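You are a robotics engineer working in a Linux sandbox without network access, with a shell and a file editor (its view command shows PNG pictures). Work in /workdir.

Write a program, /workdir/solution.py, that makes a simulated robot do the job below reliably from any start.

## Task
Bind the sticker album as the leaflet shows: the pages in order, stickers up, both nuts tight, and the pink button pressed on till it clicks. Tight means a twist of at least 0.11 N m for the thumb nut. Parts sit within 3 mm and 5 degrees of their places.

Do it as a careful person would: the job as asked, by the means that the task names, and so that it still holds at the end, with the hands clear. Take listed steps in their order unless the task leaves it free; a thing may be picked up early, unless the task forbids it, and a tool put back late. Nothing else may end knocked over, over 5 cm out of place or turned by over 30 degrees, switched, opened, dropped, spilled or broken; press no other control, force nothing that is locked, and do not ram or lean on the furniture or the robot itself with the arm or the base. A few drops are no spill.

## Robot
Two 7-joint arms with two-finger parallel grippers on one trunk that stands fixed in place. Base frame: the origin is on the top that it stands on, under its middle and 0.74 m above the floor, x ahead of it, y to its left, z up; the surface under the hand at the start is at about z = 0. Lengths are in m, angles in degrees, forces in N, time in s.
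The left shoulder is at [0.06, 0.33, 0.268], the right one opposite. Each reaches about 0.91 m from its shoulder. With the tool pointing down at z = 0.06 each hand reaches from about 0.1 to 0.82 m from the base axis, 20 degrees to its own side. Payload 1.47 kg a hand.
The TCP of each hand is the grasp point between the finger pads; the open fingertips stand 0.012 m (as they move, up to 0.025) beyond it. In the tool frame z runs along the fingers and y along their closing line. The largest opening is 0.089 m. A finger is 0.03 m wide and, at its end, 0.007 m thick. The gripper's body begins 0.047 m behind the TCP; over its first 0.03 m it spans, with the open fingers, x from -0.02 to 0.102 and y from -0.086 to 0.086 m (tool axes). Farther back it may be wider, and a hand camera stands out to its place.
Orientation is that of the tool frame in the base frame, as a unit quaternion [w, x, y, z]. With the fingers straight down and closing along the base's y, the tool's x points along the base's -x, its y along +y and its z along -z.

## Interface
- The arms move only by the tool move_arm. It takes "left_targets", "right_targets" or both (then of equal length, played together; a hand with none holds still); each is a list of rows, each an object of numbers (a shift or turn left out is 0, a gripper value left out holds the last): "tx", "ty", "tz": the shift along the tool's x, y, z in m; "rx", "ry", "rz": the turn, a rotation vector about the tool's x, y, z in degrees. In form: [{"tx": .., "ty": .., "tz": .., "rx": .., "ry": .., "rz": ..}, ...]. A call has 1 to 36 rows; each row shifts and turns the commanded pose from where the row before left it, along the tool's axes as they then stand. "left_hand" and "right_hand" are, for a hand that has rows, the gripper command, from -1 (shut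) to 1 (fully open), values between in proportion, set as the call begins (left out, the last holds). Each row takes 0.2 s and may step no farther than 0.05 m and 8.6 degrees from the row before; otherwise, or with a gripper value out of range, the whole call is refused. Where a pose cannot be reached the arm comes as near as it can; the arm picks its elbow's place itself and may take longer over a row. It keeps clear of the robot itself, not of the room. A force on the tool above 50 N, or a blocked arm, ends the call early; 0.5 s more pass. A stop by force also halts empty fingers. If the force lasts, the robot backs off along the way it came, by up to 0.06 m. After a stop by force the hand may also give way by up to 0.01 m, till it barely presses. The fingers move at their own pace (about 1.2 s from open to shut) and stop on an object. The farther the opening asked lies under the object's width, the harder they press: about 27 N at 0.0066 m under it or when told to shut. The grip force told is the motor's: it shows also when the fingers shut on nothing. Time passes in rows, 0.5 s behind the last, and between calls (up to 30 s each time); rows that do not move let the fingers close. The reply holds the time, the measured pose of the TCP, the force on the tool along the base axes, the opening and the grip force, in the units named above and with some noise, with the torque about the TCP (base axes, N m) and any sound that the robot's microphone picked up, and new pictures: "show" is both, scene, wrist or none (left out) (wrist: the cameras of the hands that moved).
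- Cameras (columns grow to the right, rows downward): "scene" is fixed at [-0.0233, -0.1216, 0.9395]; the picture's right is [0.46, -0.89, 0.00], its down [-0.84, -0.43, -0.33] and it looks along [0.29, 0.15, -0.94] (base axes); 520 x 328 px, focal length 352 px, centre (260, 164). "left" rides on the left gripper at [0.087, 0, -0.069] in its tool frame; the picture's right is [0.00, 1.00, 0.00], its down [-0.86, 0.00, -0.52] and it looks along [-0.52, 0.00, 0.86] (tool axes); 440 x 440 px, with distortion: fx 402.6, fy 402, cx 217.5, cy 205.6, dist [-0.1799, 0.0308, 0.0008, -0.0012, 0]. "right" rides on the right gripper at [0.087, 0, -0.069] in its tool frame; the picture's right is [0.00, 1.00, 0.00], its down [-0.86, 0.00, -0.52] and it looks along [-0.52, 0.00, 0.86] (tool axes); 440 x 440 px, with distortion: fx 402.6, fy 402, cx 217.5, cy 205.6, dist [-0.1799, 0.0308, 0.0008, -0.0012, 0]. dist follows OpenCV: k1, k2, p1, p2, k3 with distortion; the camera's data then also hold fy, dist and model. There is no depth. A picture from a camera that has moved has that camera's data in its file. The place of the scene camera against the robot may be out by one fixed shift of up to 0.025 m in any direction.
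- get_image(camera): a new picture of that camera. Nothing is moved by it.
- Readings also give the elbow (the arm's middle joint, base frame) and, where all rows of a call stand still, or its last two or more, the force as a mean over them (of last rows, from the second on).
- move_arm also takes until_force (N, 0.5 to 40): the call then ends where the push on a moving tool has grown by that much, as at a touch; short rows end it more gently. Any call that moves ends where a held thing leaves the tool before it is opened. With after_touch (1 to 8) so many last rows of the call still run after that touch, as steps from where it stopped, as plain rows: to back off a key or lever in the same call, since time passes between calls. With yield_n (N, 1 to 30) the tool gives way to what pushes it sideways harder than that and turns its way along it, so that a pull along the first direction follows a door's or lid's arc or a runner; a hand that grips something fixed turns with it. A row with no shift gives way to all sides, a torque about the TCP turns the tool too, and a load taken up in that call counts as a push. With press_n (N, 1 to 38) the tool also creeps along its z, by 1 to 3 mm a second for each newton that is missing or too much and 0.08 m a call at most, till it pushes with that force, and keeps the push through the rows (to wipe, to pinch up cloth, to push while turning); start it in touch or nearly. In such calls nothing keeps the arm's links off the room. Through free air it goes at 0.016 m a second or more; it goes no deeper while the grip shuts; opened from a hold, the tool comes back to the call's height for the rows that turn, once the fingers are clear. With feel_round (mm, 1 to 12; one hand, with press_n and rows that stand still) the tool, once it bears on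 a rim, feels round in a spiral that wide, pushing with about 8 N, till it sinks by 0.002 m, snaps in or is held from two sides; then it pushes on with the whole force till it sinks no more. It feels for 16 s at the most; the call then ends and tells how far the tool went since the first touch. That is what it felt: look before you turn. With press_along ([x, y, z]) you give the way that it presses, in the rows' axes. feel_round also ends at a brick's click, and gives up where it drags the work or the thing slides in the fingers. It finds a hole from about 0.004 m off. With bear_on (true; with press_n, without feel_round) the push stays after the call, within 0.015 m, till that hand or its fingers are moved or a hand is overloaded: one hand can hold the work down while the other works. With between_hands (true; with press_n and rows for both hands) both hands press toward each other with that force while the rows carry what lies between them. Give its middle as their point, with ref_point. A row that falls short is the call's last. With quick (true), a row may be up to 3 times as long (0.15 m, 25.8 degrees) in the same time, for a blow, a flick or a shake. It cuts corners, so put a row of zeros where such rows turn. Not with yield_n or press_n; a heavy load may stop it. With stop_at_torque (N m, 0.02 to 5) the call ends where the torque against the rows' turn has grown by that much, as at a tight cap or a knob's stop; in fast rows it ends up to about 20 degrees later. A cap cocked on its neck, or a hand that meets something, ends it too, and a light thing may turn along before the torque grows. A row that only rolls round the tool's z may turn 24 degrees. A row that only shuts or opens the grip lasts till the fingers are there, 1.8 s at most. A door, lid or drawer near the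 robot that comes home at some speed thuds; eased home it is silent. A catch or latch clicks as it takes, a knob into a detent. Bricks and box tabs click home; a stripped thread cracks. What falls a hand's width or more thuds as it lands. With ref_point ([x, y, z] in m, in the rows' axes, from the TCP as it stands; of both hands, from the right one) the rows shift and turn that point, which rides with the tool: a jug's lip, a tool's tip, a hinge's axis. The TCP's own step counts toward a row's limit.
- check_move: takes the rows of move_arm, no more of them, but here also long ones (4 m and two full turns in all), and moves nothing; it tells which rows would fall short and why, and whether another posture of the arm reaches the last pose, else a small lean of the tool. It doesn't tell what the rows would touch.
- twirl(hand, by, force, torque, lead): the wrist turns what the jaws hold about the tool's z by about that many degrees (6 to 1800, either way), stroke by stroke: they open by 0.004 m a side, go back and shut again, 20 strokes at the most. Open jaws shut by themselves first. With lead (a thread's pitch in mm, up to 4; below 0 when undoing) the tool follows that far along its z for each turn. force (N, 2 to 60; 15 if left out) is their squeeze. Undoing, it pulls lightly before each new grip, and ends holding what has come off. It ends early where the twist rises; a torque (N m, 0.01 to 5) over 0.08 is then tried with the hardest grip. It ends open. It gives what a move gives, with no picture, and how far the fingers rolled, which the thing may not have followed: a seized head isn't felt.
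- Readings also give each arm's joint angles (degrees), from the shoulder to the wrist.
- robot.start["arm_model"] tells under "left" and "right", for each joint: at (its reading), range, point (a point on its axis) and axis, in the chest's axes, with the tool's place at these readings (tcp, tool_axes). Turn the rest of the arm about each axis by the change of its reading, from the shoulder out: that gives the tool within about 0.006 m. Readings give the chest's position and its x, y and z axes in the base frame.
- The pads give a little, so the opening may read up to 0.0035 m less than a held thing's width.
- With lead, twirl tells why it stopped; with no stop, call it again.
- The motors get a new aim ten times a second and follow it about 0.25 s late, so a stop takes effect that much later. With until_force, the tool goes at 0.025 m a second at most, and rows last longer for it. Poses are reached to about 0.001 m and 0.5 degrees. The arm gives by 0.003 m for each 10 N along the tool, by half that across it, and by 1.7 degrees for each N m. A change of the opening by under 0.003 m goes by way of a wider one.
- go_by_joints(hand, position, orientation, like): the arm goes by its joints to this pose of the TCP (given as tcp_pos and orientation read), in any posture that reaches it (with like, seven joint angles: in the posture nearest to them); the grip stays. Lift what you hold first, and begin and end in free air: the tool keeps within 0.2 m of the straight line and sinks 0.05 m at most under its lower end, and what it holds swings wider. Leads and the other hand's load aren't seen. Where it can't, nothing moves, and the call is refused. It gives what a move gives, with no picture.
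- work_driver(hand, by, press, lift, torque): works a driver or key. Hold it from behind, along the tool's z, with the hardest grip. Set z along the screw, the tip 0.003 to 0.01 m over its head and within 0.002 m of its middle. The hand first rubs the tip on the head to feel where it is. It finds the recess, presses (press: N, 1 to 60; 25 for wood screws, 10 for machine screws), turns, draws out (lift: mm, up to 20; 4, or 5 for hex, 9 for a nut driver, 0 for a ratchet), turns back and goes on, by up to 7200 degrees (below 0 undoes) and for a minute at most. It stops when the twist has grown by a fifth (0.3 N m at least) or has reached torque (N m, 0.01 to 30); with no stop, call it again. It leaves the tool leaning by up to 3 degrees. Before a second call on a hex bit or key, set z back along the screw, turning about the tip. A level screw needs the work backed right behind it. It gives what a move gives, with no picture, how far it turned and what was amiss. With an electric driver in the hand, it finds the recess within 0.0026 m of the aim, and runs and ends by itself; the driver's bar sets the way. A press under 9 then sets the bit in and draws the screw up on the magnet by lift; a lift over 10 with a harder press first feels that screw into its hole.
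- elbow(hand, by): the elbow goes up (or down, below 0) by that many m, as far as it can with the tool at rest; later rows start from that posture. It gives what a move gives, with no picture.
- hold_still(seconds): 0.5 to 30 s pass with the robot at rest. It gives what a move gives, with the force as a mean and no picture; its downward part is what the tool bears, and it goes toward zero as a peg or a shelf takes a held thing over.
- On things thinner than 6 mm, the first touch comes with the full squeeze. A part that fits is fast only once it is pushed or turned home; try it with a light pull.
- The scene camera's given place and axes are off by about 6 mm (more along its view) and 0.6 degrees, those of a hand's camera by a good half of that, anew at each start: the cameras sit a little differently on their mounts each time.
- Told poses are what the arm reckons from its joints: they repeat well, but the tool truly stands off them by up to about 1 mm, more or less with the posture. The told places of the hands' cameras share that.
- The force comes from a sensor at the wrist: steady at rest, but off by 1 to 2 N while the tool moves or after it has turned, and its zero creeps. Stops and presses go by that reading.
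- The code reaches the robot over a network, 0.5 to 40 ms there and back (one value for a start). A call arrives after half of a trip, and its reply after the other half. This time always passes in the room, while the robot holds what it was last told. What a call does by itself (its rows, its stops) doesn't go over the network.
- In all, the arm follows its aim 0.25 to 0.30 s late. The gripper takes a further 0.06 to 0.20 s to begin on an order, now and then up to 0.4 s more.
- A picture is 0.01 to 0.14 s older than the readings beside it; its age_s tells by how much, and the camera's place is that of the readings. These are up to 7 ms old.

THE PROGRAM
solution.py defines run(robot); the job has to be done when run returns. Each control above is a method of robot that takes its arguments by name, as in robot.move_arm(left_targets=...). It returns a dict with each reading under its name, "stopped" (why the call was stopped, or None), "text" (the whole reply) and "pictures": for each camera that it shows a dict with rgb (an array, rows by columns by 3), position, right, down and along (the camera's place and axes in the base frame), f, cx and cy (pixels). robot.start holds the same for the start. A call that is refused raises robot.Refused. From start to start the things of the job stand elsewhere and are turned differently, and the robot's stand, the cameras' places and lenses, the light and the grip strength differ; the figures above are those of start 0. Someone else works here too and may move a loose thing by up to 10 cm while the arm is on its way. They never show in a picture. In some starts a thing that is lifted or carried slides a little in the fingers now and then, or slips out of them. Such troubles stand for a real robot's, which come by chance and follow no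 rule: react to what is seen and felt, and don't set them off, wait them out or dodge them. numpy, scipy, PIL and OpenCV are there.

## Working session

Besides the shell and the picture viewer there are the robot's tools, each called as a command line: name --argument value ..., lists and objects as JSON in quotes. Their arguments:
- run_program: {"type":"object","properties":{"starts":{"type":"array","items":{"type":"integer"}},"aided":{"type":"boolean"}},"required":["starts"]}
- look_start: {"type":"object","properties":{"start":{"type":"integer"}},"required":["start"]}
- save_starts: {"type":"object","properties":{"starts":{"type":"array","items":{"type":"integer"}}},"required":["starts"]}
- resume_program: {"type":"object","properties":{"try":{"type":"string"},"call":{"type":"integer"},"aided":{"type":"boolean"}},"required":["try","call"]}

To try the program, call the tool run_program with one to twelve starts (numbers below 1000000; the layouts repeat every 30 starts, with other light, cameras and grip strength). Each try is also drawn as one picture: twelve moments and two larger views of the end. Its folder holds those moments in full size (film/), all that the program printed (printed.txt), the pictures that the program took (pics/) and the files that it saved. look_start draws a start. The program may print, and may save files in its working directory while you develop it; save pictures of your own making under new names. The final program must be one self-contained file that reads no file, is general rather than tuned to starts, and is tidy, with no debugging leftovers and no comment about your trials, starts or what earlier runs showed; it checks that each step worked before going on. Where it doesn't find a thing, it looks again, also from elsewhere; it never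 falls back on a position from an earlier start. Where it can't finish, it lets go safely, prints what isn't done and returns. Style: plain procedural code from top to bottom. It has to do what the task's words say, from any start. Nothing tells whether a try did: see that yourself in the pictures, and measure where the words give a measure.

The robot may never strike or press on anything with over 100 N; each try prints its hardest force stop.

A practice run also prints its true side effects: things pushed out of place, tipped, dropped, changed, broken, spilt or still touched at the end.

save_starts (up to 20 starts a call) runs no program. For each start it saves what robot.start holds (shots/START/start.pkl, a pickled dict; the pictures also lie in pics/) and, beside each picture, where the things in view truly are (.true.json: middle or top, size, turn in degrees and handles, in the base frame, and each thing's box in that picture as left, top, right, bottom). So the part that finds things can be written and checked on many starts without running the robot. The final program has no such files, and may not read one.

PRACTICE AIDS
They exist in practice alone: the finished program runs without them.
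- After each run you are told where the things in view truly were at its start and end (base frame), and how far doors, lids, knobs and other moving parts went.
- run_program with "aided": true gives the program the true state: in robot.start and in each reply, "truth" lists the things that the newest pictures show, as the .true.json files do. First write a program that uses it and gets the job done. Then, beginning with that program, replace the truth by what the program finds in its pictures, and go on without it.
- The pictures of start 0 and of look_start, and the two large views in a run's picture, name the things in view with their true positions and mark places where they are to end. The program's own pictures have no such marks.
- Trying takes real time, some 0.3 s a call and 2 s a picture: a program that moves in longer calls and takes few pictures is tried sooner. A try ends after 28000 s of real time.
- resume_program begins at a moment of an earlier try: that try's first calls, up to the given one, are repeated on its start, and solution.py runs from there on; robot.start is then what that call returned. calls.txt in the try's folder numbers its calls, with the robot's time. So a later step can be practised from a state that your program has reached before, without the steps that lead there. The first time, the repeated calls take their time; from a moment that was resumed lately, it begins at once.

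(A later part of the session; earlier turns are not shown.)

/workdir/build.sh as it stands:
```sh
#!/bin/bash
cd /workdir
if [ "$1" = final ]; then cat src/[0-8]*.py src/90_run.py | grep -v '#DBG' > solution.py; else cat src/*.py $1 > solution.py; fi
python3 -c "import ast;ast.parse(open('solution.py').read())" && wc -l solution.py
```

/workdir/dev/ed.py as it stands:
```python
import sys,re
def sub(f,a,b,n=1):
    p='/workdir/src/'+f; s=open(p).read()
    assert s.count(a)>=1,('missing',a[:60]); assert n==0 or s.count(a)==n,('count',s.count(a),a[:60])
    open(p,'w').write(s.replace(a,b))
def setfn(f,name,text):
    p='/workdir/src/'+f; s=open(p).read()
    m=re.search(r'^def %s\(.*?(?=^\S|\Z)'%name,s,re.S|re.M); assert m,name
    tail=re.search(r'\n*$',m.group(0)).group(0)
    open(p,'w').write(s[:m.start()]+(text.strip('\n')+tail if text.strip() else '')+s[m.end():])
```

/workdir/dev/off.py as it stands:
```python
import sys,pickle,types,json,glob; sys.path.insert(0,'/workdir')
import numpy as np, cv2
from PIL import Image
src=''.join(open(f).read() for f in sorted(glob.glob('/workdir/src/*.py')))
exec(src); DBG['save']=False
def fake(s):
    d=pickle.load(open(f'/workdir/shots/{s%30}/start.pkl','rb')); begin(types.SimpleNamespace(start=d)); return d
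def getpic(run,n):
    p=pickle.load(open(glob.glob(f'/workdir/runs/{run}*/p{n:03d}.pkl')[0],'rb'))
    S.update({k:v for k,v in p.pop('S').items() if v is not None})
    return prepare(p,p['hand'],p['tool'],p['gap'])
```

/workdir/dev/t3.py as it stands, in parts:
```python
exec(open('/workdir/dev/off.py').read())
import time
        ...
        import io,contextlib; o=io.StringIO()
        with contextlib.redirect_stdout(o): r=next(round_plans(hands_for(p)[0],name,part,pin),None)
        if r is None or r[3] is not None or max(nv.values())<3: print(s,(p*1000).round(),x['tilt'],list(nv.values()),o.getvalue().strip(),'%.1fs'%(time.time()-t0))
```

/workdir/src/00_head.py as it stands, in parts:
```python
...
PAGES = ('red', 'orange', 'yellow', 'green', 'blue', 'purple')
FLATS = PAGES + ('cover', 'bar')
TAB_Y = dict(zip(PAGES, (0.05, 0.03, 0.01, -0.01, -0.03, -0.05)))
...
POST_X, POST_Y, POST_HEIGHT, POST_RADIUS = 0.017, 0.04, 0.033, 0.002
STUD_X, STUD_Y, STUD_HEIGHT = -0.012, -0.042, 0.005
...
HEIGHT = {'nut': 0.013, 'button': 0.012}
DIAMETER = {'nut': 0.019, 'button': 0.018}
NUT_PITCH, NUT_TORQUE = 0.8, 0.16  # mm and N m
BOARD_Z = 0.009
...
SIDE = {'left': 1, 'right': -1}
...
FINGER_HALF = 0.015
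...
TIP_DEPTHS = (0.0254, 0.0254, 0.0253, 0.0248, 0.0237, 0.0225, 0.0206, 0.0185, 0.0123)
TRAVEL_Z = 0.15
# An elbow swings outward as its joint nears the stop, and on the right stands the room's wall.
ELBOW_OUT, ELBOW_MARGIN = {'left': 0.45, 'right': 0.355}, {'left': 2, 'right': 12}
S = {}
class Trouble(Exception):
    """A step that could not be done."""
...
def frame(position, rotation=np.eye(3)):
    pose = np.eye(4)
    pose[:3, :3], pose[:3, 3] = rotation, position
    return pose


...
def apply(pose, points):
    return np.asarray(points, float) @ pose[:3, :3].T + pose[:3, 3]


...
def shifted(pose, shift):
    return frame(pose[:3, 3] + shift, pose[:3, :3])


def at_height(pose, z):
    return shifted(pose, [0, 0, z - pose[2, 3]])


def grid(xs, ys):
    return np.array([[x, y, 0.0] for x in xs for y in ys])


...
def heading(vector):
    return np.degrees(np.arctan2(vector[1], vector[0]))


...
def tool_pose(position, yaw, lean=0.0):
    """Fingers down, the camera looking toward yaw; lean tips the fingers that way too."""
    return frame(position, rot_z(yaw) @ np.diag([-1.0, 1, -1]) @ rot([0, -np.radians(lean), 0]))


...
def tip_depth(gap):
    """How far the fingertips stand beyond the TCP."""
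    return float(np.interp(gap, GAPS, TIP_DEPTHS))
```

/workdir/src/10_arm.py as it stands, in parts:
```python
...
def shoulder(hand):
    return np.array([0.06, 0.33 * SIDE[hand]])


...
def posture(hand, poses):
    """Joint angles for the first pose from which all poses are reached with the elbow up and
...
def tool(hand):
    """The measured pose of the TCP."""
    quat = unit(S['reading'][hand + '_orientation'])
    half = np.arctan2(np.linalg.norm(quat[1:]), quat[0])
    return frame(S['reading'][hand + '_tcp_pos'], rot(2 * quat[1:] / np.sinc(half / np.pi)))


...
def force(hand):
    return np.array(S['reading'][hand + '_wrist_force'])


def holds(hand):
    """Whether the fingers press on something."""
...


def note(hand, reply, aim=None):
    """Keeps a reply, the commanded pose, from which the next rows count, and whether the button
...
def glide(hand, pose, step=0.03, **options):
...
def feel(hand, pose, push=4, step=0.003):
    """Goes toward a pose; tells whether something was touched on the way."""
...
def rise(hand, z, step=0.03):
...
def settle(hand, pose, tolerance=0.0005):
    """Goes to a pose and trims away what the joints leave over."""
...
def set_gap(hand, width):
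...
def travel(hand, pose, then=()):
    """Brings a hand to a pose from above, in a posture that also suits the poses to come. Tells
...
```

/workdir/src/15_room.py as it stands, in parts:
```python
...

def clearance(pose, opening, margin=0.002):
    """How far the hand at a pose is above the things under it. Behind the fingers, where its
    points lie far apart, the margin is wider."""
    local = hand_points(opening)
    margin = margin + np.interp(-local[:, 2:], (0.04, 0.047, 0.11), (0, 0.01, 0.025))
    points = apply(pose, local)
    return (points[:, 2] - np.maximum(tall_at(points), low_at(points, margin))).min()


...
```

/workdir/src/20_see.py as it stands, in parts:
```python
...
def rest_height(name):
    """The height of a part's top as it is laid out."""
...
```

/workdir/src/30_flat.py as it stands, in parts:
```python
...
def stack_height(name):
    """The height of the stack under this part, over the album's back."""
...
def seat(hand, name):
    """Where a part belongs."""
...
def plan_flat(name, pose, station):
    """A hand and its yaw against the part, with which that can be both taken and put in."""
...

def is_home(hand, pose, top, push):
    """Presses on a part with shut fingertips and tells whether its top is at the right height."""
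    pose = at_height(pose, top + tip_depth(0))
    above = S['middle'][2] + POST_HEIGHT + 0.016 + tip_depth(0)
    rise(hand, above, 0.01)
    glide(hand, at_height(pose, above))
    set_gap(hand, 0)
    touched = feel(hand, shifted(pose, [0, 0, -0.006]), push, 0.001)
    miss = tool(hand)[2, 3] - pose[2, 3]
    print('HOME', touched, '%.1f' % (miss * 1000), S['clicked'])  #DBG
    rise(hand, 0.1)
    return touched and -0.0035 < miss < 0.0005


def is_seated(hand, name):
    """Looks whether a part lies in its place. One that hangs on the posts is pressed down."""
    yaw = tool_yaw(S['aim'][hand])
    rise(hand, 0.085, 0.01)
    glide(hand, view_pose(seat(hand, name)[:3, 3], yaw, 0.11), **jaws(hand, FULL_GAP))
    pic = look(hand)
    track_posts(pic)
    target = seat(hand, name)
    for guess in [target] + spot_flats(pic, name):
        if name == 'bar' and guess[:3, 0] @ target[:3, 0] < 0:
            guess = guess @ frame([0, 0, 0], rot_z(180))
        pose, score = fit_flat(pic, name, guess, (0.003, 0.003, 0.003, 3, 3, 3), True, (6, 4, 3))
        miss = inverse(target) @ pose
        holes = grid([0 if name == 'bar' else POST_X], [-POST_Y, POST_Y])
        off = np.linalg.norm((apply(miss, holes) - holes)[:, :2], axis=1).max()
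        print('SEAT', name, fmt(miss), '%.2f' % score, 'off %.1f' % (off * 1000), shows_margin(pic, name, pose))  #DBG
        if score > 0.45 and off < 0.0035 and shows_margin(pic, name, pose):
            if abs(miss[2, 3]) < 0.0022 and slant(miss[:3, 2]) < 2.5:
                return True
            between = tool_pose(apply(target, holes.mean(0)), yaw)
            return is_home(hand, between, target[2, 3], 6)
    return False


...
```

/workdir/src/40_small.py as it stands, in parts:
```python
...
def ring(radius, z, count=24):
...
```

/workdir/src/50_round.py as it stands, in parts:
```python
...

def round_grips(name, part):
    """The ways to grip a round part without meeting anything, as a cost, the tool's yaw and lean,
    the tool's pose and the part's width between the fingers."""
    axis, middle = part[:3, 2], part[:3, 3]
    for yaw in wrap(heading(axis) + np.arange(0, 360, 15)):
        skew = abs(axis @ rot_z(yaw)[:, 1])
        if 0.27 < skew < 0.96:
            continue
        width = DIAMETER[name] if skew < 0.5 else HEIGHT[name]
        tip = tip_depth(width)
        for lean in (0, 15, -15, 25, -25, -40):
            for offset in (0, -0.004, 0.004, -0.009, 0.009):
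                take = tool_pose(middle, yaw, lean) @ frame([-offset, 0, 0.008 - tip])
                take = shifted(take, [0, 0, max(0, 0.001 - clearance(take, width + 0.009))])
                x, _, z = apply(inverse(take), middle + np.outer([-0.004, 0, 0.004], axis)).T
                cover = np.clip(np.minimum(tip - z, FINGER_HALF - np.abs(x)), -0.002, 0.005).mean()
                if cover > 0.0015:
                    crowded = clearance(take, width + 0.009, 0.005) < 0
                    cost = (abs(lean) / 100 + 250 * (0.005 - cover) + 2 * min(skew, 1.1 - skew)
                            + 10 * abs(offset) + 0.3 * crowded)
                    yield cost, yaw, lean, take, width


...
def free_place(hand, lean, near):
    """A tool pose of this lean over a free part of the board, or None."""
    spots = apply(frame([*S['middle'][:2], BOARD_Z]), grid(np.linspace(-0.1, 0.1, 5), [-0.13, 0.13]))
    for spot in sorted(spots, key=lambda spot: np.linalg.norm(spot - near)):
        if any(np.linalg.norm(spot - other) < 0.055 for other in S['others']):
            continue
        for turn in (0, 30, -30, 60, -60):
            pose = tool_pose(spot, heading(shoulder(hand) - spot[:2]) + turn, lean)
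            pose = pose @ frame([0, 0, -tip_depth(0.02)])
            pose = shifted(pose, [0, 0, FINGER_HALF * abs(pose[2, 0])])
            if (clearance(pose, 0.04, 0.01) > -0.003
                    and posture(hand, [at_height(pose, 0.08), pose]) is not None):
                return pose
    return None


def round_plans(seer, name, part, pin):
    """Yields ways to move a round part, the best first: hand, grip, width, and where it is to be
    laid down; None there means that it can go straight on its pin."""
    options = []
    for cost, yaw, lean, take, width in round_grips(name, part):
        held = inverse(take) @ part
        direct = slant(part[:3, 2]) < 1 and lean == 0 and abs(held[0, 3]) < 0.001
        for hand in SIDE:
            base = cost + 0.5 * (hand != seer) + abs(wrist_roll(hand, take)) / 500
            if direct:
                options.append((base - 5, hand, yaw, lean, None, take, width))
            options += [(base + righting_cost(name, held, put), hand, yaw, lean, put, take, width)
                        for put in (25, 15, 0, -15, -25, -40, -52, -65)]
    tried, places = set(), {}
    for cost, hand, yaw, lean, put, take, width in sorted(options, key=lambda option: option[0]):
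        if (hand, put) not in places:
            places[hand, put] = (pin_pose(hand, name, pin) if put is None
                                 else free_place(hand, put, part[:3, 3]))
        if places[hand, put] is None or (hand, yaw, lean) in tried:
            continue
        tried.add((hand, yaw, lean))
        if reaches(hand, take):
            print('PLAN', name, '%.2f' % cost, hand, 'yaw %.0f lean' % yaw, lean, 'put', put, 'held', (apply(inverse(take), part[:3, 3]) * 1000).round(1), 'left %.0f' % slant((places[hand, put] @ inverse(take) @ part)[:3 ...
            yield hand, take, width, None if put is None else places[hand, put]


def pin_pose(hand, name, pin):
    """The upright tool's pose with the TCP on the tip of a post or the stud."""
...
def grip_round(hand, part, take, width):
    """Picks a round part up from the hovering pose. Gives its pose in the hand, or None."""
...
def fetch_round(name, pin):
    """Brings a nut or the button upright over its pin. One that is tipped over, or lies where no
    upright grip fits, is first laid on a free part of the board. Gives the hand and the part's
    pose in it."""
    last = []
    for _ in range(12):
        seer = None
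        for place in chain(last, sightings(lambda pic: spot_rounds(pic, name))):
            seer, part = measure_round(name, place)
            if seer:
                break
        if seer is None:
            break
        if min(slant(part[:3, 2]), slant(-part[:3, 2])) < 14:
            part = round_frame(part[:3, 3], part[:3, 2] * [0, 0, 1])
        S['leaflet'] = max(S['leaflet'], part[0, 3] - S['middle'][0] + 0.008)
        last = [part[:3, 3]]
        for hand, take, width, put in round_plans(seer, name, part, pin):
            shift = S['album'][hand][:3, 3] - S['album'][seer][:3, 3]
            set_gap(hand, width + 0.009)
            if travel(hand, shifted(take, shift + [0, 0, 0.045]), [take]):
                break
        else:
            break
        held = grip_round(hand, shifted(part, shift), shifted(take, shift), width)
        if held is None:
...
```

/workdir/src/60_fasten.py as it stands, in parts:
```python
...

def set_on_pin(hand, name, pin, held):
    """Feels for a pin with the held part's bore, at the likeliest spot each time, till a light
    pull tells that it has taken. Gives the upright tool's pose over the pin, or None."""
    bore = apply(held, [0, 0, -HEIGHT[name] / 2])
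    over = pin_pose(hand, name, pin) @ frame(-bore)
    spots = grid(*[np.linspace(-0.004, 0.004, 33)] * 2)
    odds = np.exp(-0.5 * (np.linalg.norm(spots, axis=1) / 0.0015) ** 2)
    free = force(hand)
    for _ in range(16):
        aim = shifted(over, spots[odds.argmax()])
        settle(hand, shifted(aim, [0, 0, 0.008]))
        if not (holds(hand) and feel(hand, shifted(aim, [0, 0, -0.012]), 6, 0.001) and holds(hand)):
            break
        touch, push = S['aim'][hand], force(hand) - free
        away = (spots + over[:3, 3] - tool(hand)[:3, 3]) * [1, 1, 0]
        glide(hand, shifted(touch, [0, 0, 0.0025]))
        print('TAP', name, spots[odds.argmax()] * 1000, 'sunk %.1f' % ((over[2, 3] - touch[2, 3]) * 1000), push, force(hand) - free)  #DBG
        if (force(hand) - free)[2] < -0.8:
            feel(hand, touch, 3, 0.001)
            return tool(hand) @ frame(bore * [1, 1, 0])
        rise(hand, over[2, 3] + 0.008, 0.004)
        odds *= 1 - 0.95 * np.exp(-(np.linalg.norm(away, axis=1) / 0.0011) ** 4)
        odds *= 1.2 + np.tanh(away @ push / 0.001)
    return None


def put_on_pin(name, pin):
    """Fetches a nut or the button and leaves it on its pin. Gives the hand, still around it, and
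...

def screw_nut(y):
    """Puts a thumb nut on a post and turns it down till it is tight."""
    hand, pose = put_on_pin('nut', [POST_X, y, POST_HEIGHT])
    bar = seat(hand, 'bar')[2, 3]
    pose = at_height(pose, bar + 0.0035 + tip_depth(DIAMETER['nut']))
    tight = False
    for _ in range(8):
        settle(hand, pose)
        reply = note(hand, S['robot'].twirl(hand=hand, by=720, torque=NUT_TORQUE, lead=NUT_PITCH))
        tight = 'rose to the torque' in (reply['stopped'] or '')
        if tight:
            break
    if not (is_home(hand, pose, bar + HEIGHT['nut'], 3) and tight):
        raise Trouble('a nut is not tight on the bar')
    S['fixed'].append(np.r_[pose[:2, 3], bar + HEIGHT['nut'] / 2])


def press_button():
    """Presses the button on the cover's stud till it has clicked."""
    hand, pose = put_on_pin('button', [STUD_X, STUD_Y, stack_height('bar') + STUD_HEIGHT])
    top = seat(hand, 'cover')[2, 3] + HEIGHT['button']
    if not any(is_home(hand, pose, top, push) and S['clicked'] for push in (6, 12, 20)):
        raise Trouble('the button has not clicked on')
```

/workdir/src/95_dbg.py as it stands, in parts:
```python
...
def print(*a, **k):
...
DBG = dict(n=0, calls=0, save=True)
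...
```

```bash
cd /workdir; cat > /tmp/e.py <<'E'
import sys; sys.path.insert(0,'/workdir/dev')
from ed import *
setfn('60_fasten.py','set_on_pin','''
def tap(hand, pose):
    """Lowers the held part to a pose and beyond. Gives how far it sank past it, or None."""
    settle(hand, shifted(pose, [0, 0, 0.008]))
    if holds(hand) and feel(hand, shifted(pose, [0, 0, -0.008]), 6, 0.001) and holds(hand):
        return pose[2, 3] - S['aim'][hand][2, 3]
    return None


def set_on_pin(hand, name, pin, held):
    """Feels for a pin with the held part's bore, in widening rings, till it sinks in. A tap on the
    bar first tells how far the part stands out of the fingers. Gives the upright tool's pose over
    the pin, or None."""
    bore = apply(held, [0, 0, -HEIGHT[name] / 2])
    over = pin_pose(hand, name, pin) @ frame(-bore)
    on_bar = shifted(over, seat(hand, 'bar')[:3, 3] - apply(S['album'][hand], pin))
    level = S['aim'][hand][2, 3]
    glide(hand, at_height(on_bar, level))
    sunk = tap(hand, on_bar)
    print('REF', name, sunk and round(sunk * 1000, 1))  #DBG
    rise(hand, level, 0.008)
    if sunk is None:
        return None
    over = shifted(over, [0, 0, -sunk])
    glide(hand, at_height(over, level))
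    for spot in np.vstack([[0, 0, 0], ring(0.0016, 0, 6), ring(0.003, 0, 12)]):
        sunk = tap(hand, shifted(over, spot))
        print('TAP', name, spot * 1000, sunk and round(sunk * 1000, 1), force(hand))  #DBG
        if sunk is None:
            break
        if sunk > 0.0029:
            return tool(hand) @ frame(bore * [1, 1, 0])
        over = shifted(over, [0, 0, max(-sunk, 0)])
        rise(hand, over[2, 3] + 0.008, 0.004)
    return None
''')
sub('30_flat.py','''def is_home(hand, pose, top, push):
    """Presses on a part with shut fingertips and tells whether its top is at the right height."""''','''def press_on(hand, pose, top, push):
    """Presses on a part with shut fingertips. Gives how far it stands above the given top."""''')
sub('30_flat.py','''    touched = feel(hand, shifted(pose, [0, 0, -0.006]), push, 0.001)
    miss = tool(hand)[2, 3] - pose[2, 3]
    print('HOME', touched, '%.1f' % (miss * 1000), S['clicked'])  #DBG
    rise(hand, 0.1)
    return touched and -0.0035 < miss < 0.0005''','''    feel(hand, shifted(pose, [0, 0, -0.005]), push, 0.001)
    proud = tool(hand)[2, 3] - pose[2, 3] + TIP_GIVE
    print('HOME %.1f' % (proud * 1000), S['clicked'])  #DBG
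    rise(hand, 0.1)
    return proud''')
sub('30_flat.py',"return is_home(hand, between, target[2, 3], 6)","return abs(press_on(hand, between, target[2, 3], 6)) < 0.002")
sub('00_head.py',"TRAVEL_Z = 0.15\n","TIP_GIVE = 0.0015\nTRAVEL_Z = 0.15\n")
setfn('60_fasten.py','screw_nut','''
def turn_tight(hand, pose):
    """Turns a nut down its post. Tells whether the twist rose to the torque."""
    for _ in range(6):
        settle(hand, pose)
        reply = note(hand, S['robot'].twirl(hand=hand, by=720, torque=NUT_TORQUE, lead=NUT_PITCH))
        if 'rose to the torque' in (reply['stopped'] or ''):
            return True
    return False


def screw_nut(y):
    """Puts a thumb nut on a post and turns it down till it is tight on the bar."""
    for _ in range(3):
        hand, pose = put_on_pin('nut', [POST_X, y, POST_HEIGHT])
        bar = seat(hand, 'bar')[2, 3]
        tight = turn_tight(hand, at_height(pose, bar + 0.0035 + tip_depth(DIAMETER['nut'])))
        proud = press_on(hand, pose, bar + HEIGHT['nut'], 3)
        if proud > -0.002:
            break
        S['views'] = []
    if not tight or abs(proud) > 0.002:
        raise Trouble('a nut is not tight on the bar')
    S['fixed'].append(np.r_[pose[:2, 3], bar + HEIGHT['nut'] / 2])
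''')
setfn('60_fasten.py','press_button','''
def press_button():
    """Presses the button on the cover's stud till it has clicked."""
    for _ in range(3):
        hand, pose = put_on_pin('button', [STUD_X, STUD_Y, stack_height('bar') + STUD_HEIGHT])
        top = seat(hand, 'cover')[2, 3] + HEIGHT['button']
        for push in (6, 12, 20):
            if abs(press_on(hand, pose, top, push)) < 0.002 and S['clicked']:
                return
        if S['clicked']:
            break
        S['views'] = []
    raise Trouble('the button has not clicked on')
''')
# margin grows after a grip that met something
sub('50_round.py','def round_grips(name, part):','def round_grips(name, part, margin):')
sub('50_round.py','0.001 - clearance(take, width + 0.009))','0.001 - clearance(take, width + 0.009, margin))')
sub('50_round.py','clearance(take, width + 0.009, 0.005) < 0','clearance(take, width + 0.009, margin + 0.004) < 0')
sub('50_round.py','def round_plans(seer, name, part, pin):','def round_plans(seer, name, part, pin, margin):')
sub('50_round.py','in round_grips(name, part):','in round_grips(name, part, margin):')
sub('50_round.py','in round_plans(seer, name, part, pin):','in round_plans(seer, name, part, pin, margins[0]):')
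sub('50_round.py','    last = []\n','    last, margins = [], [0.002, 0.004, 0.0005, 0.006]\n')
sub('50_round.py','''        for hand, take, width, put in round_plans(seer, name, part, pin, margins[0]):
            shift = S['album'][hand][:3, 3] - S['album'][seer][:3, 3]
            set_gap(hand, width + 0.009)
            if travel(hand, shifted(take, shift + [0, 0, 0.045]), [take]):
                break
        else:
            break
        held = grip_round(hand, shifted(part, shift), shifted(take, shift), width)
        if held is None:
            continue
''','''        held = None
        for hand, take, width, put in round_plans(seer, name, part, pin, margins[0]):
            shift = S['jig'][hand][:3, 3] - S['jig'][seer][:3, 3]
            set_gap(hand, width + 0.009)
            if travel(hand, shifted(take, shift + [0, 0, 0.045]), [take]):
                held = grip_round(hand, shifted(part, shift), shifted(take, shift), width)
                break
        if held is None:
            margins = np.roll(margins, -1)
            continue
''')
sub('50_round.py','''upright grip fits, is first laid on a free part of the board. Gives the hand and the part's
    pose in it."""''','''upright grip fits, is first laid on a free part of the board. After a grip that failed, the
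    fingers keep another margin from what is around. Gives the hand and the part's pose in it."""''')
E
python3 /tmp/e.py; ./build.sh; sed -i 's/round_plans(hands_for(p)\[0\],name,part,pin)/round_plans(hands_for(p)[0],name,part,pin,0.002)/' dev/t3.py; python3 dev/t3.py
cat > dev/t7.py <<'E'
exec(open('/workdir/dev/off.py').read())
fake(0); S['leaflet']=0.18
for bx in (0.322,0.372):
  for by in (-0.089,-0.039,0.011,0.061,0.111):
    S['middle']=np.r_[bx,by,0.0127]; S['album']=dict.fromkeys(SIDE,frame(S['middle'])); out=[]
    for name,(x,y) in zip(FLATS,((0,-225),(99,225),(-100,-225),(-101,225),(100,-225),(-1,225),(110,0),(-115,0))):
        pose=frame([bx+x/1000+0.003*(name in PAGES),by+y/1000,rest_height(name)]); r='--'
        for station in (0,-0.017,0.017,-0.036,0.036):
            if abs(station-TAB_Y.get(name,1))<0.0255: continue
            h,yaw=plan_flat(name,pose,station)
            if h: r='%s%+d@%d'%(h[0],yaw,station*1000); break
        out.append(name[:2]+':'+r)
    print(bx,by,' '.join(out))
E
python3 dev/t7.py
```

```text
1513 solution.py
5 [ 198. -138.    6.] 0 [4, 7] PLAN button 0.89 right yaw -180 lean 15 put 15 held [10.   0.  21.2] left 0 0.9s
6 [148. 227.   6.] 0 [2, 3] PLAN nut 1.03 right yaw -180 lean 25 put 25 held [10.7  0.  20.9] left 0 0.7s
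6 [490. -36.  10.] 40 [3, 4] PLAN button 1.45 right yaw 180 lean -40 put -65 held [-9.5  0.  17.9] left 15 0.3s
8 [565. 274.   7.] 180 [3, 0] PLAN nut 7.12 left yaw -180 lean -40 put 25 held [-8.4  0.  22.6] left 115 1.5s
9 [568. 107.   9.] 90 [3, 3] PLAN button 3.95 left yaw -0 lean -15 put 25 held [-4.8  0.  20.4] left 50 0.5s
14 [211. 412.   9.] 63 [5, 1] PLAN nut 1.53 left yaw 135 lean -40 put 15 held [-4.8  0.  23.1] left 8 1.3s
15 [ 90. 223.   6.] 0 [1, 2] PLAN nut 1.17 right yaw 120 lean 25 put 25 held [10.7  0.  20.9] left 0 0.7s
17 [ 77. 118.   6.] 0 [2, 2] PLAN nut -4.65 right yaw -135 lean 0 put None held [ 0.   0.  19.5] left 0 0.8s
20 [204. 101.  10.] 42 [7, 7] PLAN button 1.24 left yaw -180 lean -25 put 15 held [ 1.5  0.  22.8] left 2 0.3s
21 [320. 113.  16.] 0 [7, 7] PLAN nut 0.43 left yaw -180 lean 0 put 0 held [ 9.   0.  19.5] left 0 0.8s
23 [228. 390.   6.] 0 [5, 1] PLAN nut 0.70 left yaw -165 lean 15 put 15 held [ 9.9  0.  20.6] left 0 3.1s
23 [ 180. -165.    9.] 90 [4, 3] PLAN button 1.56 left yaw -164 lean 0 put -65 held [-9.   0.  17.3] left 25 1.1s
25 [553. 166.  10.] 151 [3, 3] PLAN nut 6.48 left yaw 4 lean -15 put 25 held [-5.1  0.  21.4] left 111 0.5s
25 [198. 160.   6.] 0 [7, 5] PLAN button 0.50 left yaw -180 lean 0 put 0 held [ 9.  0. 20.] left 0 0.8s
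27 [ 490. -309.   10.] 43 [4, 1] PLAN button 1.41 right yaw 180 lean -40 put -65 held [-9.5  0.  17.9] left 18 0.9s
28 [335. -24.  16.] 0 [7, 7] PLAN nut 0.44 right yaw -90 lean 0 put 0 held [ 9.   0.  19.5] left 0 0.8s
29 [187. 133.   7.] 180 [7, 7] PLAN nut 5.81 right yaw -180 lean 15 put -65 held [-2.4 -0.  23.4] left 100 1.3s
0.322 -0.089 re:l+90@0 or:l+90@0 ye:l+90@-17 gr:l+90@17 bl:r-90@0 pu:l+90@0 co:r-90@0 ba:r-90@0
0.322 -0.039 re:r-90@0 or:l+90@0 ye:l+90@-17 gr:l+90@17 bl:r-90@0 pu:l+90@0 co:r-90@0 ba:r-90@0
0.322 0.011 re:r-90@0 or:l+90@0 ye:l+90@-17 gr:r-90@17 bl:r-90@0 pu:l+90@0 co:l+90@0 ba:l+90@0
0.322 0.061 re:r-90@0 or:l+90@0 ye:l+90@-17 gr:r-90@17 bl:r-90@0 pu:l+90@0 co:l+90@0 ba:l+90@0
0.322 0.111 re:r-90@0 or:l+90@0 ye:r-90@-17 gr:r-90@17 bl:r-90@0 pu:l+90@0 co:l+90@0 ba:l+90@0
0.372 -0.089 re:r-90@0 or:l+90@0 ye:l+90@-17 gr:l+90@17 bl:r-90@0 pu:l+90@0 co:r-90@0 ba:r-90@0
0.372 -0.039 re:r-90@0 or:l+90@0 ye:l+90@-17 gr:l+90@17 bl:r-90@0 pu:l+90@0 co:r-90@0 ba:r-90@0
0.372 0.011 re:r-90@0 or:l+90@0 ye:l+90@-17 gr:l+90@17 bl:r-90@0 pu:l+90@0 co:l+90@0 ba:l+90@0
0.372 0.061 re:r-90@0 or:l+90@0 ye:l+90@-17 gr:l+90@17 bl:r-90@0 pu:l+90@0 co:l+90@0 ba:l+90@0
0.372 0.111 re:r-90@0 or:l+90@0 ye:r-90@-17 gr:l+90@17 bl:r-90@0 pu:l+90@0 co:l+90@0 ba:l+90@0
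```

```bash
cd /workdir; cat > dev/t8.py <<'E'
exec(open('/workdir/dev/off.py').read())
fake(0); S['leaflet']=0.18
for bx in (0.322,0.372):
  for by in (-0.089,-0.039,0.011,0.061,0.111):
    S['middle']=np.r_[bx,by,0.0127]; S['album']=dict.fromkeys(SIDE,frame(S['middle'])); out=[]
    S['home']={i:frame(S['middle']+[x,y,0]) for i,(x,y) in enumerate([(x,y) for x in (-.097,.003,.103) for y in (-.225,.225)]+[(.11,0),(-.115,0)])}
    S['fixed']=[S['middle']+[POST_X,y,0.03] for y in (-.04,.04)]
    for hand in SIDE:
      for lean in (25,-40,-52,-65):
        n=0; best=None
        for spot in apply(frame([*S['middle'][:2], BOARD_Z]), grid(np.linspace(-0.1, 0.1, 5), eval(sys.argv[1]))):
          for turn in eval(sys.argv[2]):
            pose = tool_pose(spot, heading(shoulder(hand) - spot[:2]) + turn, lean)
            pose = pose @ frame([0, 0, -tip_depth(0.02)])
            pose = shifted(pose, [0, 0, FINGER_HALF * abs(pose[2, 0])])
            if (clearance(pose, 0.04, 0.01) > -0.003 and posture(hand, [at_height(pose, 0.08), pose]) is not None): n+=1; break
        out.append('%s%d:%d'%(hand[0],lean,n))
    print(bx,by,' '.join(out))
E
python3 dev/t8.py "[-0.13,0.13]" "(0,30,-30,60,-60)" & python3 dev/t8.py "[-0.15,0.15]" "(0,30,-30,60,-60,90,-90)" > /tmp/o2; wait; cat /tmp/o2
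```

```text
0.322 -0.089 l25:8 l-40:10 l-52:10 l-65:8 r25:9 r-40:8 r-52:8 r-65:2
0.322 -0.039 l25:9 l-40:10 l-52:10 l-65:9 r25:9 r-40:8 r-52:9 r-65:2
0.322 0.011 l25:9 l-40:10 l-52:10 l-65:6 r25:9 r-40:9 r-52:10 r-65:6
0.322 0.061 l25:9 l-40:9 l-52:10 l-65:2 r25:8 r-40:10 r-52:10 r-65:7
0.322 0.111 l25:9 l-40:9 l-52:10 l-65:2 r25:8 r-40:10 r-52:9 r-65:8
0.372 -0.089 l25:7 l-40:10 l-52:10 l-65:9 r25:9 r-40:9 r-52:9 r-65:5
0.372 -0.039 l25:9 l-40:10 l-52:10 l-65:9 r25:9 r-40:9 r-52:10 r-65:5
0.372 0.011 l25:9 l-40:10 l-52:10 l-65:8 r25:9 r-40:10 r-52:10 r-65:7
0.372 0.061 l25:9 l-40:10 l-52:10 l-65:5 r25:8 r-40:10 r-52:10 r-65:8
0.372 0.111 l25:9 l-40:10 l-52:10 l-65:5 r25:7 r-40:10 r-52:10 r-65:9
0.322 -0.089 l25:9 l-40:10 l-52:10 l-65:8 r25:9 r-40:10 r-52:9 r-65:6
0.322 -0.039 l25:9 l-40:10 l-52:10 l-65:10 r25:9 r-40:10 r-52:10 r-65:7
0.322 0.011 l25:9 l-40:10 l-52:10 l-65:9 r25:9 r-40:10 r-52:10 r-65:10
0.322 0.061 l25:9 l-40:10 l-52:10 l-65:8 r25:9 r-40:10 r-52:10 r-65:9
0.322 0.111 l25:10 l-40:9 l-52:9 l-65:7 r25:9 r-40:10 r-52:10 r-65:7
0.372 -0.089 l25:9 l-40:10 l-52:10 l-65:9 r25:9 r-40:10 r-52:10 r-65:7
0.372 -0.039 l25:9 l-40:10 l-52:10 l-65:10 r25:9 r-40:10 r-52:10 r-65:9
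0.372 0.011 l25:9 l-40:10 l-52:10 l-65:10 r25:9 r-40:10 r-52:10 r-65:10
0.372 0.061 l25:9 l-40:10 l-52:10 l-65:9 r25:9 r-40:10 r-52:10 r-65:9
0.372 0.111 l25:10 l-40:10 l-52:10 l-65:8 r25:8 r-40:10 r-52:10 r-65:9
```

```bash
cd /workdir; cat > /tmp/e.py <<'E'
import sys; sys.path.insert(0,'/workdir/dev')
from ed import *
sub('50_round.py',"    spots = apply(frame([*S['middle'][:2], BOARD_Z]), grid(np.linspace(-0.1, 0.1, 5), [-0.13, 0.13]))\n","    spots = grid(np.linspace(-0.1, 0.1, 5), [-0.145, 0.145]) + [*S['middle'][:2], BOARD_Z]\n")
sub('50_round.py',"(0, 30, -30, 60, -60)","(0, 30, -30, 60, -60, 90, -90)")
sub('50_round.py',"[0.002, 0.004, 0.0005, 0.006]","[0.001, 0.004, 0.002, 0.006]")
sub('15_room.py',"opening, margin=0.002","opening, margin")
E
python3 /tmp/e.py; ./build.sh; sed -i 's/pin,0.002)/pin,0.001)/' dev/t3.py; python3 dev/t3.py
```

```text
1513 solution.py
5 [ 198. -138.    6.] 0 [4, 7] PLAN button 0.89 right yaw -180 lean 15 put 15 held [10.   0.  21.2] left 0 1.0s
6 [148. 227.   6.] 0 [2, 3] PLAN nut 1.03 right yaw -180 lean 25 put 25 held [10.7  0.  20.9] left 0 0.8s
6 [490. -36.  10.] 40 [3, 4] PLAN button 1.36 right yaw 180 lean -25 put -65 held [-11.4   0.   22.4] left 0 0.3s
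8 [565. 274.   7.] 180 [3, 0] PLAN nut 7.12 left yaw -180 lean -40 put 25 held [-8.4  0.  22.6] left 115 1.4s
9 [568. 107.   9.] 90 [3, 3] PLAN button 3.95 left yaw -0 lean -15 put 25 held [-4.8  0.  20.4] left 50 0.5s
14 [211. 412.   9.] 63 [5, 1] PLAN nut 1.41 left yaw 135 lean -40 put 0 held [-7.2  0.  21.1] left 23 1.3s
15 [ 90. 223.   6.] 0 [1, 2] PLAN nut 1.17 right yaw 120 lean 25 put 25 held [10.7  0.  20.9] left 0 0.7s
17 [ 77. 118.   6.] 0 [2, 2] PLAN nut -4.65 right yaw -135 lean 0 put None held [ 0.   0.  19.5] left 0 0.8s
20 [204. 101.  10.] 42 [7, 7] PLAN button 1.20 left yaw -180 lean 0 put 15 held [ 9.   0.  17.3] left 27 0.3s
23 [228. 390.   6.] 0 [5, 1] PLAN nut 0.70 left yaw -165 lean 15 put 15 held [ 9.9  0.  20.6] left 0 3.0s
23 [ 180. -165.    9.] 90 [4, 3] PLAN button 1.56 left yaw -164 lean 0 put -65 held [-9.   0.  17.3] left 25 1.1s
25 [553. 166.  10.] 151 [3, 3] PLAN nut 6.48 left yaw 4 lean -15 put 25 held [-5.1  0.  21.4] left 111 0.4s
25 [198. 160.   6.] 0 [7, 5] PLAN button 0.50 left yaw -180 lean 0 put 0 held [ 9.  0. 20.] left 0 0.8s
27 [ 490. -309.   10.] 43 [4, 1] PLAN button 1.37 right yaw 180 lean -25 put -65 held [-11.4   0.   22.4] left 3 0.8s
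28 [335. -24.  16.] 0 [7, 7] PLAN nut 0.44 right yaw -90 lean 0 put 0 held [ 9.   0.  19.5] left 0 0.8s
29 [187. 133.   7.] 180 [7, 7] PLAN nut 5.81 right yaw -180 lean 15 put -65 held [-2.4 -0.  23.4] left 100 1.3s
```

run_program --starts '[6,15,27,25,17,23,5,22]' --aided true

```text
start 6: the program ran to its end; ended at 915 s after 429 calls; force stops 0; side effects: none; picture: runs/021_start6/film.png
truly, at the start (base frame, m): sticker page middle [0.322, -0.164, 0.018], turned -90.0 degrees; sticker page middle [0.421, 0.286, 0.018], turned -90.0 degrees; sticker page middle [0.222, -0.164, 0.018], turned -90.0 degrees; sticker page middle [0.221, 0.286, 0.018], turned -90.0 degrees; sticker page middle [0.422, -0.164, 0.018], turned -90.0 degrees; sticker page middle [0.321, 0.286, 0.018], turned -90.0 degrees; album cover middle [0.432, 0.061, 0.021], turned -90.0 degrees; spine bar middle [0.207, 0.061, 0.02], turned -90.0 degrees; thumb nut middle [0.148, 0.227, 0.007], turned -140.0 degrees; thumb nut middle [0.407, -0.039, 0.016], turned 12.0 degrees; press button middle [0.49, -0.036, 0.01], turned -16.0 degrees; album back middle [0.322, 0.061, 0.027], turned -90.0 degrees; cream project board middle [0.322, 0.061, 0.009], turned -90.0 degrees; sticker album leaflet middle [0.622, 0.051, 0.133], turned -92.0 degrees; ball of twine middle [0.662, -0.449, 0.035], turned 90.0 degrees
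truly, at the end (base frame, m): sticker page middle [0.319, 0.061, 0.014], turned -89.0 degrees; sticker page middle [0.319, 0.061, 0.017], turned -89.0 degrees; sticker page middle [0.319, 0.061, 0.019], turned -89.0 degrees; sticker page middle [0.319, 0.061, 0.022], turned -89.0 degrees; sticker page middle [0.319, 0.061, 0.024], turned -89.0 degrees; sticker page middle [0.319, 0.061, 0.027], turned -89.0 degrees; album cover middle [0.323, 0.061, 0.031], turned -89.0 degrees; spine bar middle [0.34, 0.062, 0.034], turned -89.0 degrees; thumb nut middle [0.339, 0.101, 0.043], turned -155.0 degrees; thumb nut middle [0.34, 0.021, 0.043], turned 43.0 degrees; press button middle [0.456, -0.061, 0.015], turned -13.0 degrees; album back middle [0.322, 0.061, 0.027], turned -90.0 degrees; cream project board middle [0.322, 0.061, 0.009], turned -90.0 degrees; sticker album leaflet middle [0.622, 0.051, 0.133], turned -92.0 degrees; succulent middle [0.662, 0.561, 0.053], turned 90.0 degrees; ball of twine middle [0.662, -0.449, 0.035], turned 90.0 degrees
Not done: button (the right arm met something)

start 15: the program ran to its end; ended at 923 s after 447 calls; force stops 0; side effects: none; picture: runs/021_start15/film.png
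truly, at the start (base frame, m): sticker page middle [0.321, -0.164, 0.018], turned -90.0 degrees; sticker page middle [0.421, 0.286, 0.018], turned -90.0 degrees; sticker page middle [0.221, -0.164, 0.018], turned -90.0 degrees; sticker page middle [0.221, 0.286, 0.018], turned -90.0 degrees; sticker page middle [0.421, -0.164, 0.018], turned -90.0 degrees; sticker page middle [0.321, 0.286, 0.018], turned -90.0 degrees; album cover middle [0.432, 0.061, 0.021], turned -90.0 degrees; spine bar middle [0.207, 0.061, 0.02], turned -90.0 degrees; thumb nut middle [0.09, 0.223, 0.007], turned 14.0 degrees; thumb nut middle [0.173, 0.202, 0.016], turned -109.0 degrees; press button middle [0.358, -0.313, 0.006], turned 32.0 degrees; album back middle [0.322, 0.061, 0.027], turned -90.0 degrees; cream project board middle [0.322, 0.061, 0.009], turned -90.0 degrees; sticker album leaflet middle [0.609, 0.068, 0.133], turned -89.0 degrees
truly, at the end (base frame, m): sticker page middle [0.318, 0.061, 0.019], turned -90.0 degrees; sticker page middle [0.318, 0.062, 0.022], turned -90.0 degrees; sticker page middle [0.318, 0.062, 0.024], turned -90.0 degrees; album cover middle [0.322, 0.061, 0.031], turned -90.0 degrees; spine bar middle [0.339, 0.061, 0.034], turned -90.0 degrees; thumb nut middle [0.338, 0.021, 0.043], turned 1.0 degrees; thumb nut middle [0.339, 0.101, 0.043], turned -102.0 degrees; press button middle [0.31, 0.019, 0.037], turned 32.0 degrees; succulent middle [0.662, 0.561, 0.053], turned 90.0 degrees; ball of twine middle [0.662, -0.45, 0.035], turned 90.0 degrees
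Done: the album is bound.

start 27: the program ran to its end; ended at 883 s after 420 calls; force stops 0; side effects: album button is still touched; pressed on wallx- with the arm or base; picture: runs/021_start27/film.png
truly, at the start (base frame, m): sticker page middle [0.322, -0.264, 0.018], turned -90.0 degrees; sticker page middle [0.422, 0.186, 0.018], turned -90.0 degrees; sticker page middle [0.222, -0.264, 0.018], turned -90.0 degrees; sticker page middle [0.222, 0.186, 0.018], turned -90.0 degrees; sticker page middle [0.422, -0.264, 0.018], turned -90.0 degrees; sticker page middle [0.322, 0.186, 0.018], turned -90.0 degrees; album cover middle [0.432, -0.039, 0.021], turned -90.0 degrees; spine bar middle [0.207, -0.039, 0.02], turned -90.0 degrees; thumb nut middle [0.367, -0.133, 0.016], turned 41.0 degrees; thumb nut middle [0.429, -0.173, 0.016], turned 21.0 degrees; press button middle [0.49, -0.309, 0.01], turned 167.0 degrees; sticker album leaflet middle [0.6, -0.024, 0.133], turned -89.0 degrees; album back middle [0.322, -0.039, 0.027], turned -90.0 degrees; cream project board middle [0.322, -0.039, 0.009], turned -90.0 degrees; ball of twine middle [0.662, -0.55, 0.035], turned 90.0 degrees
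truly, at the end (base frame, m): sticker page middle [0.319, -0.039, 0.014], turned -89.0 degrees; sticker page middle [0.319, -0.039, 0.017], turned -90.0 degrees; sticker page middle [0.319, -0.039, 0.019], turned -90.0 degrees; sticker page middle [0.319, -0.038, 0.022], turned -90.0 degrees; sticker page middle [0.318, -0.039, 0.024], turned -90.0 degrees; sticker page middle [0.319, -0.039, 0.027], turned -90.0 degrees; album cover middle [0.323, -0.038, 0.031], turned -89.0 degrees; spine bar middle [0.339, -0.038, 0.034], turned -89.0 degrees; thumb nut middle [0.339, 0.001, 0.043], turned 19.0 degrees; thumb nut middle [0.34, -0.079, 0.043], turned 57.0 degrees; press button middle [0.45, -0.45, 0.359], turned -113.0 degrees; succulent middle [0.662, 0.461, 0.053], turned 90.0 degrees; ball of twine middle [0.662, -0.55, 0.035], turned 90.0 degrees
Not done: button (the right arm met something)

start 25: the program ran to its end; ended at 1157 s after 571 calls; force stops 0; side effects: none; picture: runs/021_start25/film.png
truly, at the start (base frame, m): sticker page middle [0.372, -0.164, 0.018], turned -90.0 degrees; sticker page middle [0.471, 0.286, 0.018], turned -90.0 degrees; sticker page middle [0.272, -0.164, 0.018], turned -90.0 degrees; sticker page middle [0.271, 0.286, 0.018], turned -90.0 degrees; sticker page middle [0.472, -0.164, 0.018], turned -90.0 degrees; sticker page middle [0.371, 0.286, 0.018], turned -90.0 degrees; album cover middle [0.482, 0.061, 0.021], turned -90.0 degrees; spine bar middle [0.257, 0.061, 0.02], turned -90.0 degrees; thumb nut middle [0.553, 0.166, 0.01], turned 21.0 degrees; thumb nut middle [0.285, 0.194, 0.016], turned 58.0 degrees; press button middle [0.198, 0.16, 0.006], turned 10.0 degrees; album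 back middle [0.372, 0.061, 0.027], turned -90.0 degrees; cream project board middle [0.372, 0.061, 0.009], turned -90.0 degrees; sticker album leaflet middle [0.657, 0.053, 0.133], turned -90.0 degrees
truly, at the end (base frame, m): sticker page middle [0.368, 0.062, 0.014], turned -90.0 degrees; sticker page middle [0.368, 0.061, 0.017], turned -90.0 degrees; sticker page middle [0.369, 0.06, 0.019], turned -90.0 degrees; sticker page middle [0.369, 0.06, 0.022], turned -90.0 degrees; sticker page middle [0.369, 0.061, 0.024], turned -90.0 degrees; sticker page middle [0.369, 0.061, 0.027], turned -90.0 degrees; album cover middle [0.372, 0.061, 0.031], turned -90.0 degrees; spine bar middle [0.39, 0.062, 0.034], turned -90.0 degrees; thumb nut middle [0.389, 0.101, 0.043], turned -158.0 degrees; thumb nut middle [0.39, 0.021, 0.043], turned -23.0 degrees; press button middle [0.36, 0.019, 0.037], turned 11.0 degrees; succulent middle [0.712, 0.561, 0.053], turned 90.0 degrees; ball of twine middle [0.712, -0.449, 0.035], turned 90.0 degrees
Done: the album is bound.

start 17: the program ran to its end; ended at 922 s after 410 calls; force stops 0; side effects: none; picture: runs/021_start17/film.png
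truly, at the start (base frame, m): sticker page middle [0.322, -0.214, 0.018], turned -90.0 degrees; sticker page middle [0.421, 0.236, 0.018], turned -90.0 degrees; sticker page middle [0.222, -0.214, 0.018], turned -90.0 degrees; sticker page middle [0.221, 0.236, 0.018], turned -90.0 degrees; sticker page middle [0.422, -0.214, 0.018], turned -90.0 degrees; sticker page middle [0.321, 0.236, 0.018], turned -90.0 degrees; album cover middle [0.432, 0.011, 0.021], turned -90.0 degrees; spine bar middle [0.207, 0.011, 0.02], turned -90.0 degrees; thumb nut middle [0.077, 0.118, 0.007], turned 79.0 degrees; thumb nut middle [0.479, 0.277, 0.016], turned -20.0 degrees; press button middle [0.109, -0.044, 0.006], turned -151.0 degrees; album back middle [0.322, 0.011, 0.027], turned -90.0 degrees; cream project board middle [0.322, 0.011, 0.009], turned -90.0 degrees; sticker album leaflet middle [0.63, 0.039, 0.133], turned -90.0 degrees
truly, at the end (base frame, m): sticker page middle [0.318, 0.011, 0.014], turned -89.0 degrees; sticker page middle [0.318, 0.011, 0.017], turned -89.0 degrees; sticker page middle [0.318, 0.011, 0.019], turned -89.0 degrees; sticker page middle [0.318, 0.011, 0.022], turned -89.0 degrees; sticker page middle [0.318, 0.012, 0.024], turned -89.0 degrees; sticker page middle [0.318, 0.012, 0.027], turned -89.0 degrees; album cover middle [0.322, 0.011, 0.031], turned -90.0 degrees; spine bar middle [0.339, 0.012, 0.034], turned -89.0 degrees; thumb nut middle [0.338, 0.052, 0.043], turned -69.0 degrees; thumb nut middle [0.339, -0.028, 0.043], turned 2.0 degrees; press button middle [0.31, -0.031, 0.037], turned -121.0 degrees; ball of twine middle [0.662, -0.499, 0.035], turned 90.0 degrees
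Done: the album is bound.

start 23: the program ran to its end; ended at 200 s after 118 calls; force stops 0; side effects: none; picture: runs/021_start23/film.png
truly, at the start (base frame, m): sticker page middle [0.372, -0.164, 0.018], turned -90.0 degrees; sticker page middle [0.472, 0.286, 0.018], turned -90.0 degrees; sticker page middle [0.272, -0.164, 0.018], turned -90.0 degrees; sticker page middle [0.272, 0.286, 0.018], turned -90.0 degrees; sticker page middle [0.472, -0.164, 0.018], turned -90.0 degrees; sticker page middle [0.372, 0.286, 0.018], turned -90.0 degrees; album cover middle [0.482, 0.061, 0.021], turned -90.0 degrees; spine bar middle [0.257, 0.061, 0.02], turned -90.0 degrees; thumb nut middle [0.343, -0.064, 0.016], turned 79.0 degrees; thumb nut middle [0.228, 0.39, 0.007], turned -117.0 degrees; press button middle [0.18, -0.165, 0.009], turned 110.0 degrees; album back middle [0.372, 0.061, 0.027], turned -90.0 degrees; cream project board middle [0.372, 0.061, 0.009], turned -90.0 degrees; sticker album leaflet middle [0.654, 0.107, 0.133], turned -88.0 degrees
truly, at the end (base frame, m): sticker page middle [0.374, 0.007, 0.032], turned -93.0 degrees; sticker page middle [0.471, 0.286, 0.018], turned -90.0 degrees; sticker page middle [0.271, -0.164, 0.018], turned -90.0 degrees; sticker page middle [0.271, 0.286, 0.018], turned -90.0 degrees; sticker page middle [0.471, -0.164, 0.018], turned -90.0 degrees; sticker page middle [0.371, 0.286, 0.018], turned -90.0 degrees; album cover middle [0.482, 0.061, 0.021], turned -90.0 degrees; spine bar middle [0.257, 0.061, 0.02], turned -90.0 degrees; thumb nut middle [0.343, -0.064, 0.016], turned 79.0 degrees; thumb nut middle [0.228, 0.39, 0.007], turned -117.0 degrees; press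 button middle [0.18, -0.165, 0.009], turned 110.0 degrees
Not done: red, orange, yellow, green, blue, purple, cover, bar, first nut, second nut, button (the red part is not on the posts)

start 5: the program ran to its end; ended at 1069 s after 533 calls; force stops 0; side effects: none; picture: runs/021_start5/film.png
truly, at the start (base frame, m): sticker page middle [0.371, -0.114, 0.018], turned -90.0 degrees; sticker page middle [0.471, 0.336, 0.018], turned -90.0 degrees; sticker page middle [0.271, -0.114, 0.018], turned -90.0 degrees; sticker page middle [0.271, 0.336, 0.018], turned -90.0 degrees; sticker page middle [0.471, -0.114, 0.018], turned -90.0 degrees; sticker page middle [0.371, 0.336, 0.018], turned -90.0 degrees; album cover middle [0.482, 0.111, 0.021], turned -90.0 degrees; spine bar middle [0.257, 0.111, 0.02], turned -90.0 degrees; thumb nut middle [0.229, -0.018, 0.016], turned -7.0 degrees; press button middle [0.198, -0.138, 0.006], turned -97.0 degrees; album back middle [0.372, 0.111, 0.027], turned -90.0 degrees; cream project board middle [0.372, 0.111, 0.009], turned -90.0 degrees; sticker album leaflet middle [0.658, 0.124, 0.133], turned -93.0 degrees
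truly, at the end (base frame, m): sticker page middle [0.368, 0.111, 0.014], turned -90.0 degrees; sticker page middle [0.368, 0.111, 0.017], turned -90.0 degrees; sticker page middle [0.368, 0.112, 0.019], turned -91.0 degrees; sticker page middle [0.368, 0.112, 0.022], turned -90.0 degrees; sticker page middle [0.368, 0.112, 0.024], turned -90.0 degrees; sticker page middle [0.368, 0.111, 0.027], turned -90.0 degrees; album cover middle [0.371, 0.111, 0.031], turned -90.0 degrees; spine bar middle [0.388, 0.112, 0.034], turned -90.0 degrees; thumb nut middle [0.389, 0.072, 0.043], turned -98.0 degrees; thumb nut middle [0.389, 0.152, 0.043], turned -42.0 degrees; press button middle [0.359, 0.069, 0.037], turned -104.0 degrees; ball of twine middle [0.712, -0.4, 0.035], turned 90.0 degrees
Done: the album is bound.

start 22: the program ran to its end; ended at 899 s after 403 calls; force stops 0; side effects: none; picture: runs/021_start22/film.png
truly, at the start (base frame, m): sticker page middle [0.372, -0.214, 0.018], turned -90.0 degrees; sticker page middle [0.471, 0.236, 0.018], turned -90.0 degrees; sticker page middle [0.272, -0.214, 0.018], turned -90.0 degrees; sticker page middle [0.271, 0.236, 0.018], turned -90.0 degrees; sticker page middle [0.472, -0.214, 0.018], turned -90.0 degrees; sticker page middle [0.371, 0.236, 0.018], turned -90.0 degrees; album cover middle [0.482, 0.011, 0.021], turned -90.0 degrees; spine bar middle [0.257, 0.011, 0.02], turned -90.0 degrees; thumb nut middle [0.149, -0.139, 0.007], turned -175.0 degrees; thumb nut middle [0.378, -0.087, 0.016], turned -58.0 degrees; press button middle [0.492, -0.115, 0.015], turned 4.0 degrees; sticker album leaflet middle [0.662, 0.074, 0.133], turned -87.0 degrees; album back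 middle [0.372, 0.011, 0.027], turned -90.0 degrees; cream project board middle [0.372, 0.011, 0.009], turned -90.0 degrees; ball of twine middle [0.712, -0.499, 0.035], turned 90.0 degrees
truly, at the end (base frame, m): sticker page middle [0.368, 0.011, 0.014], turned -90.0 degrees; sticker page middle [0.368, 0.011, 0.017], turned -90.0 degrees; sticker page middle [0.368, 0.011, 0.019], turned -90.0 degrees; sticker page middle [0.369, 0.011, 0.022], turned -90.0 degrees; sticker page middle [0.369, 0.011, 0.024], turned -91.0 degrees; sticker page middle [0.368, 0.011, 0.027], turned -91.0 degrees; album cover middle [0.372, 0.011, 0.031], turned -91.0 degrees; spine bar middle [0.389, 0.012, 0.034], turned -91.0 degrees; thumb nut middle [0.389, 0.051, 0.043], turned 132.0 degrees; thumb nut middle [0.388, -0.029, 0.043], turned -50.0 degrees; press button middle [0.36, -0.03, 0.037], turned 4.0 degrees; ball of twine middle [0.712, -0.499, 0.035], turned 90.0 degrees
Done: the album is bound.
```

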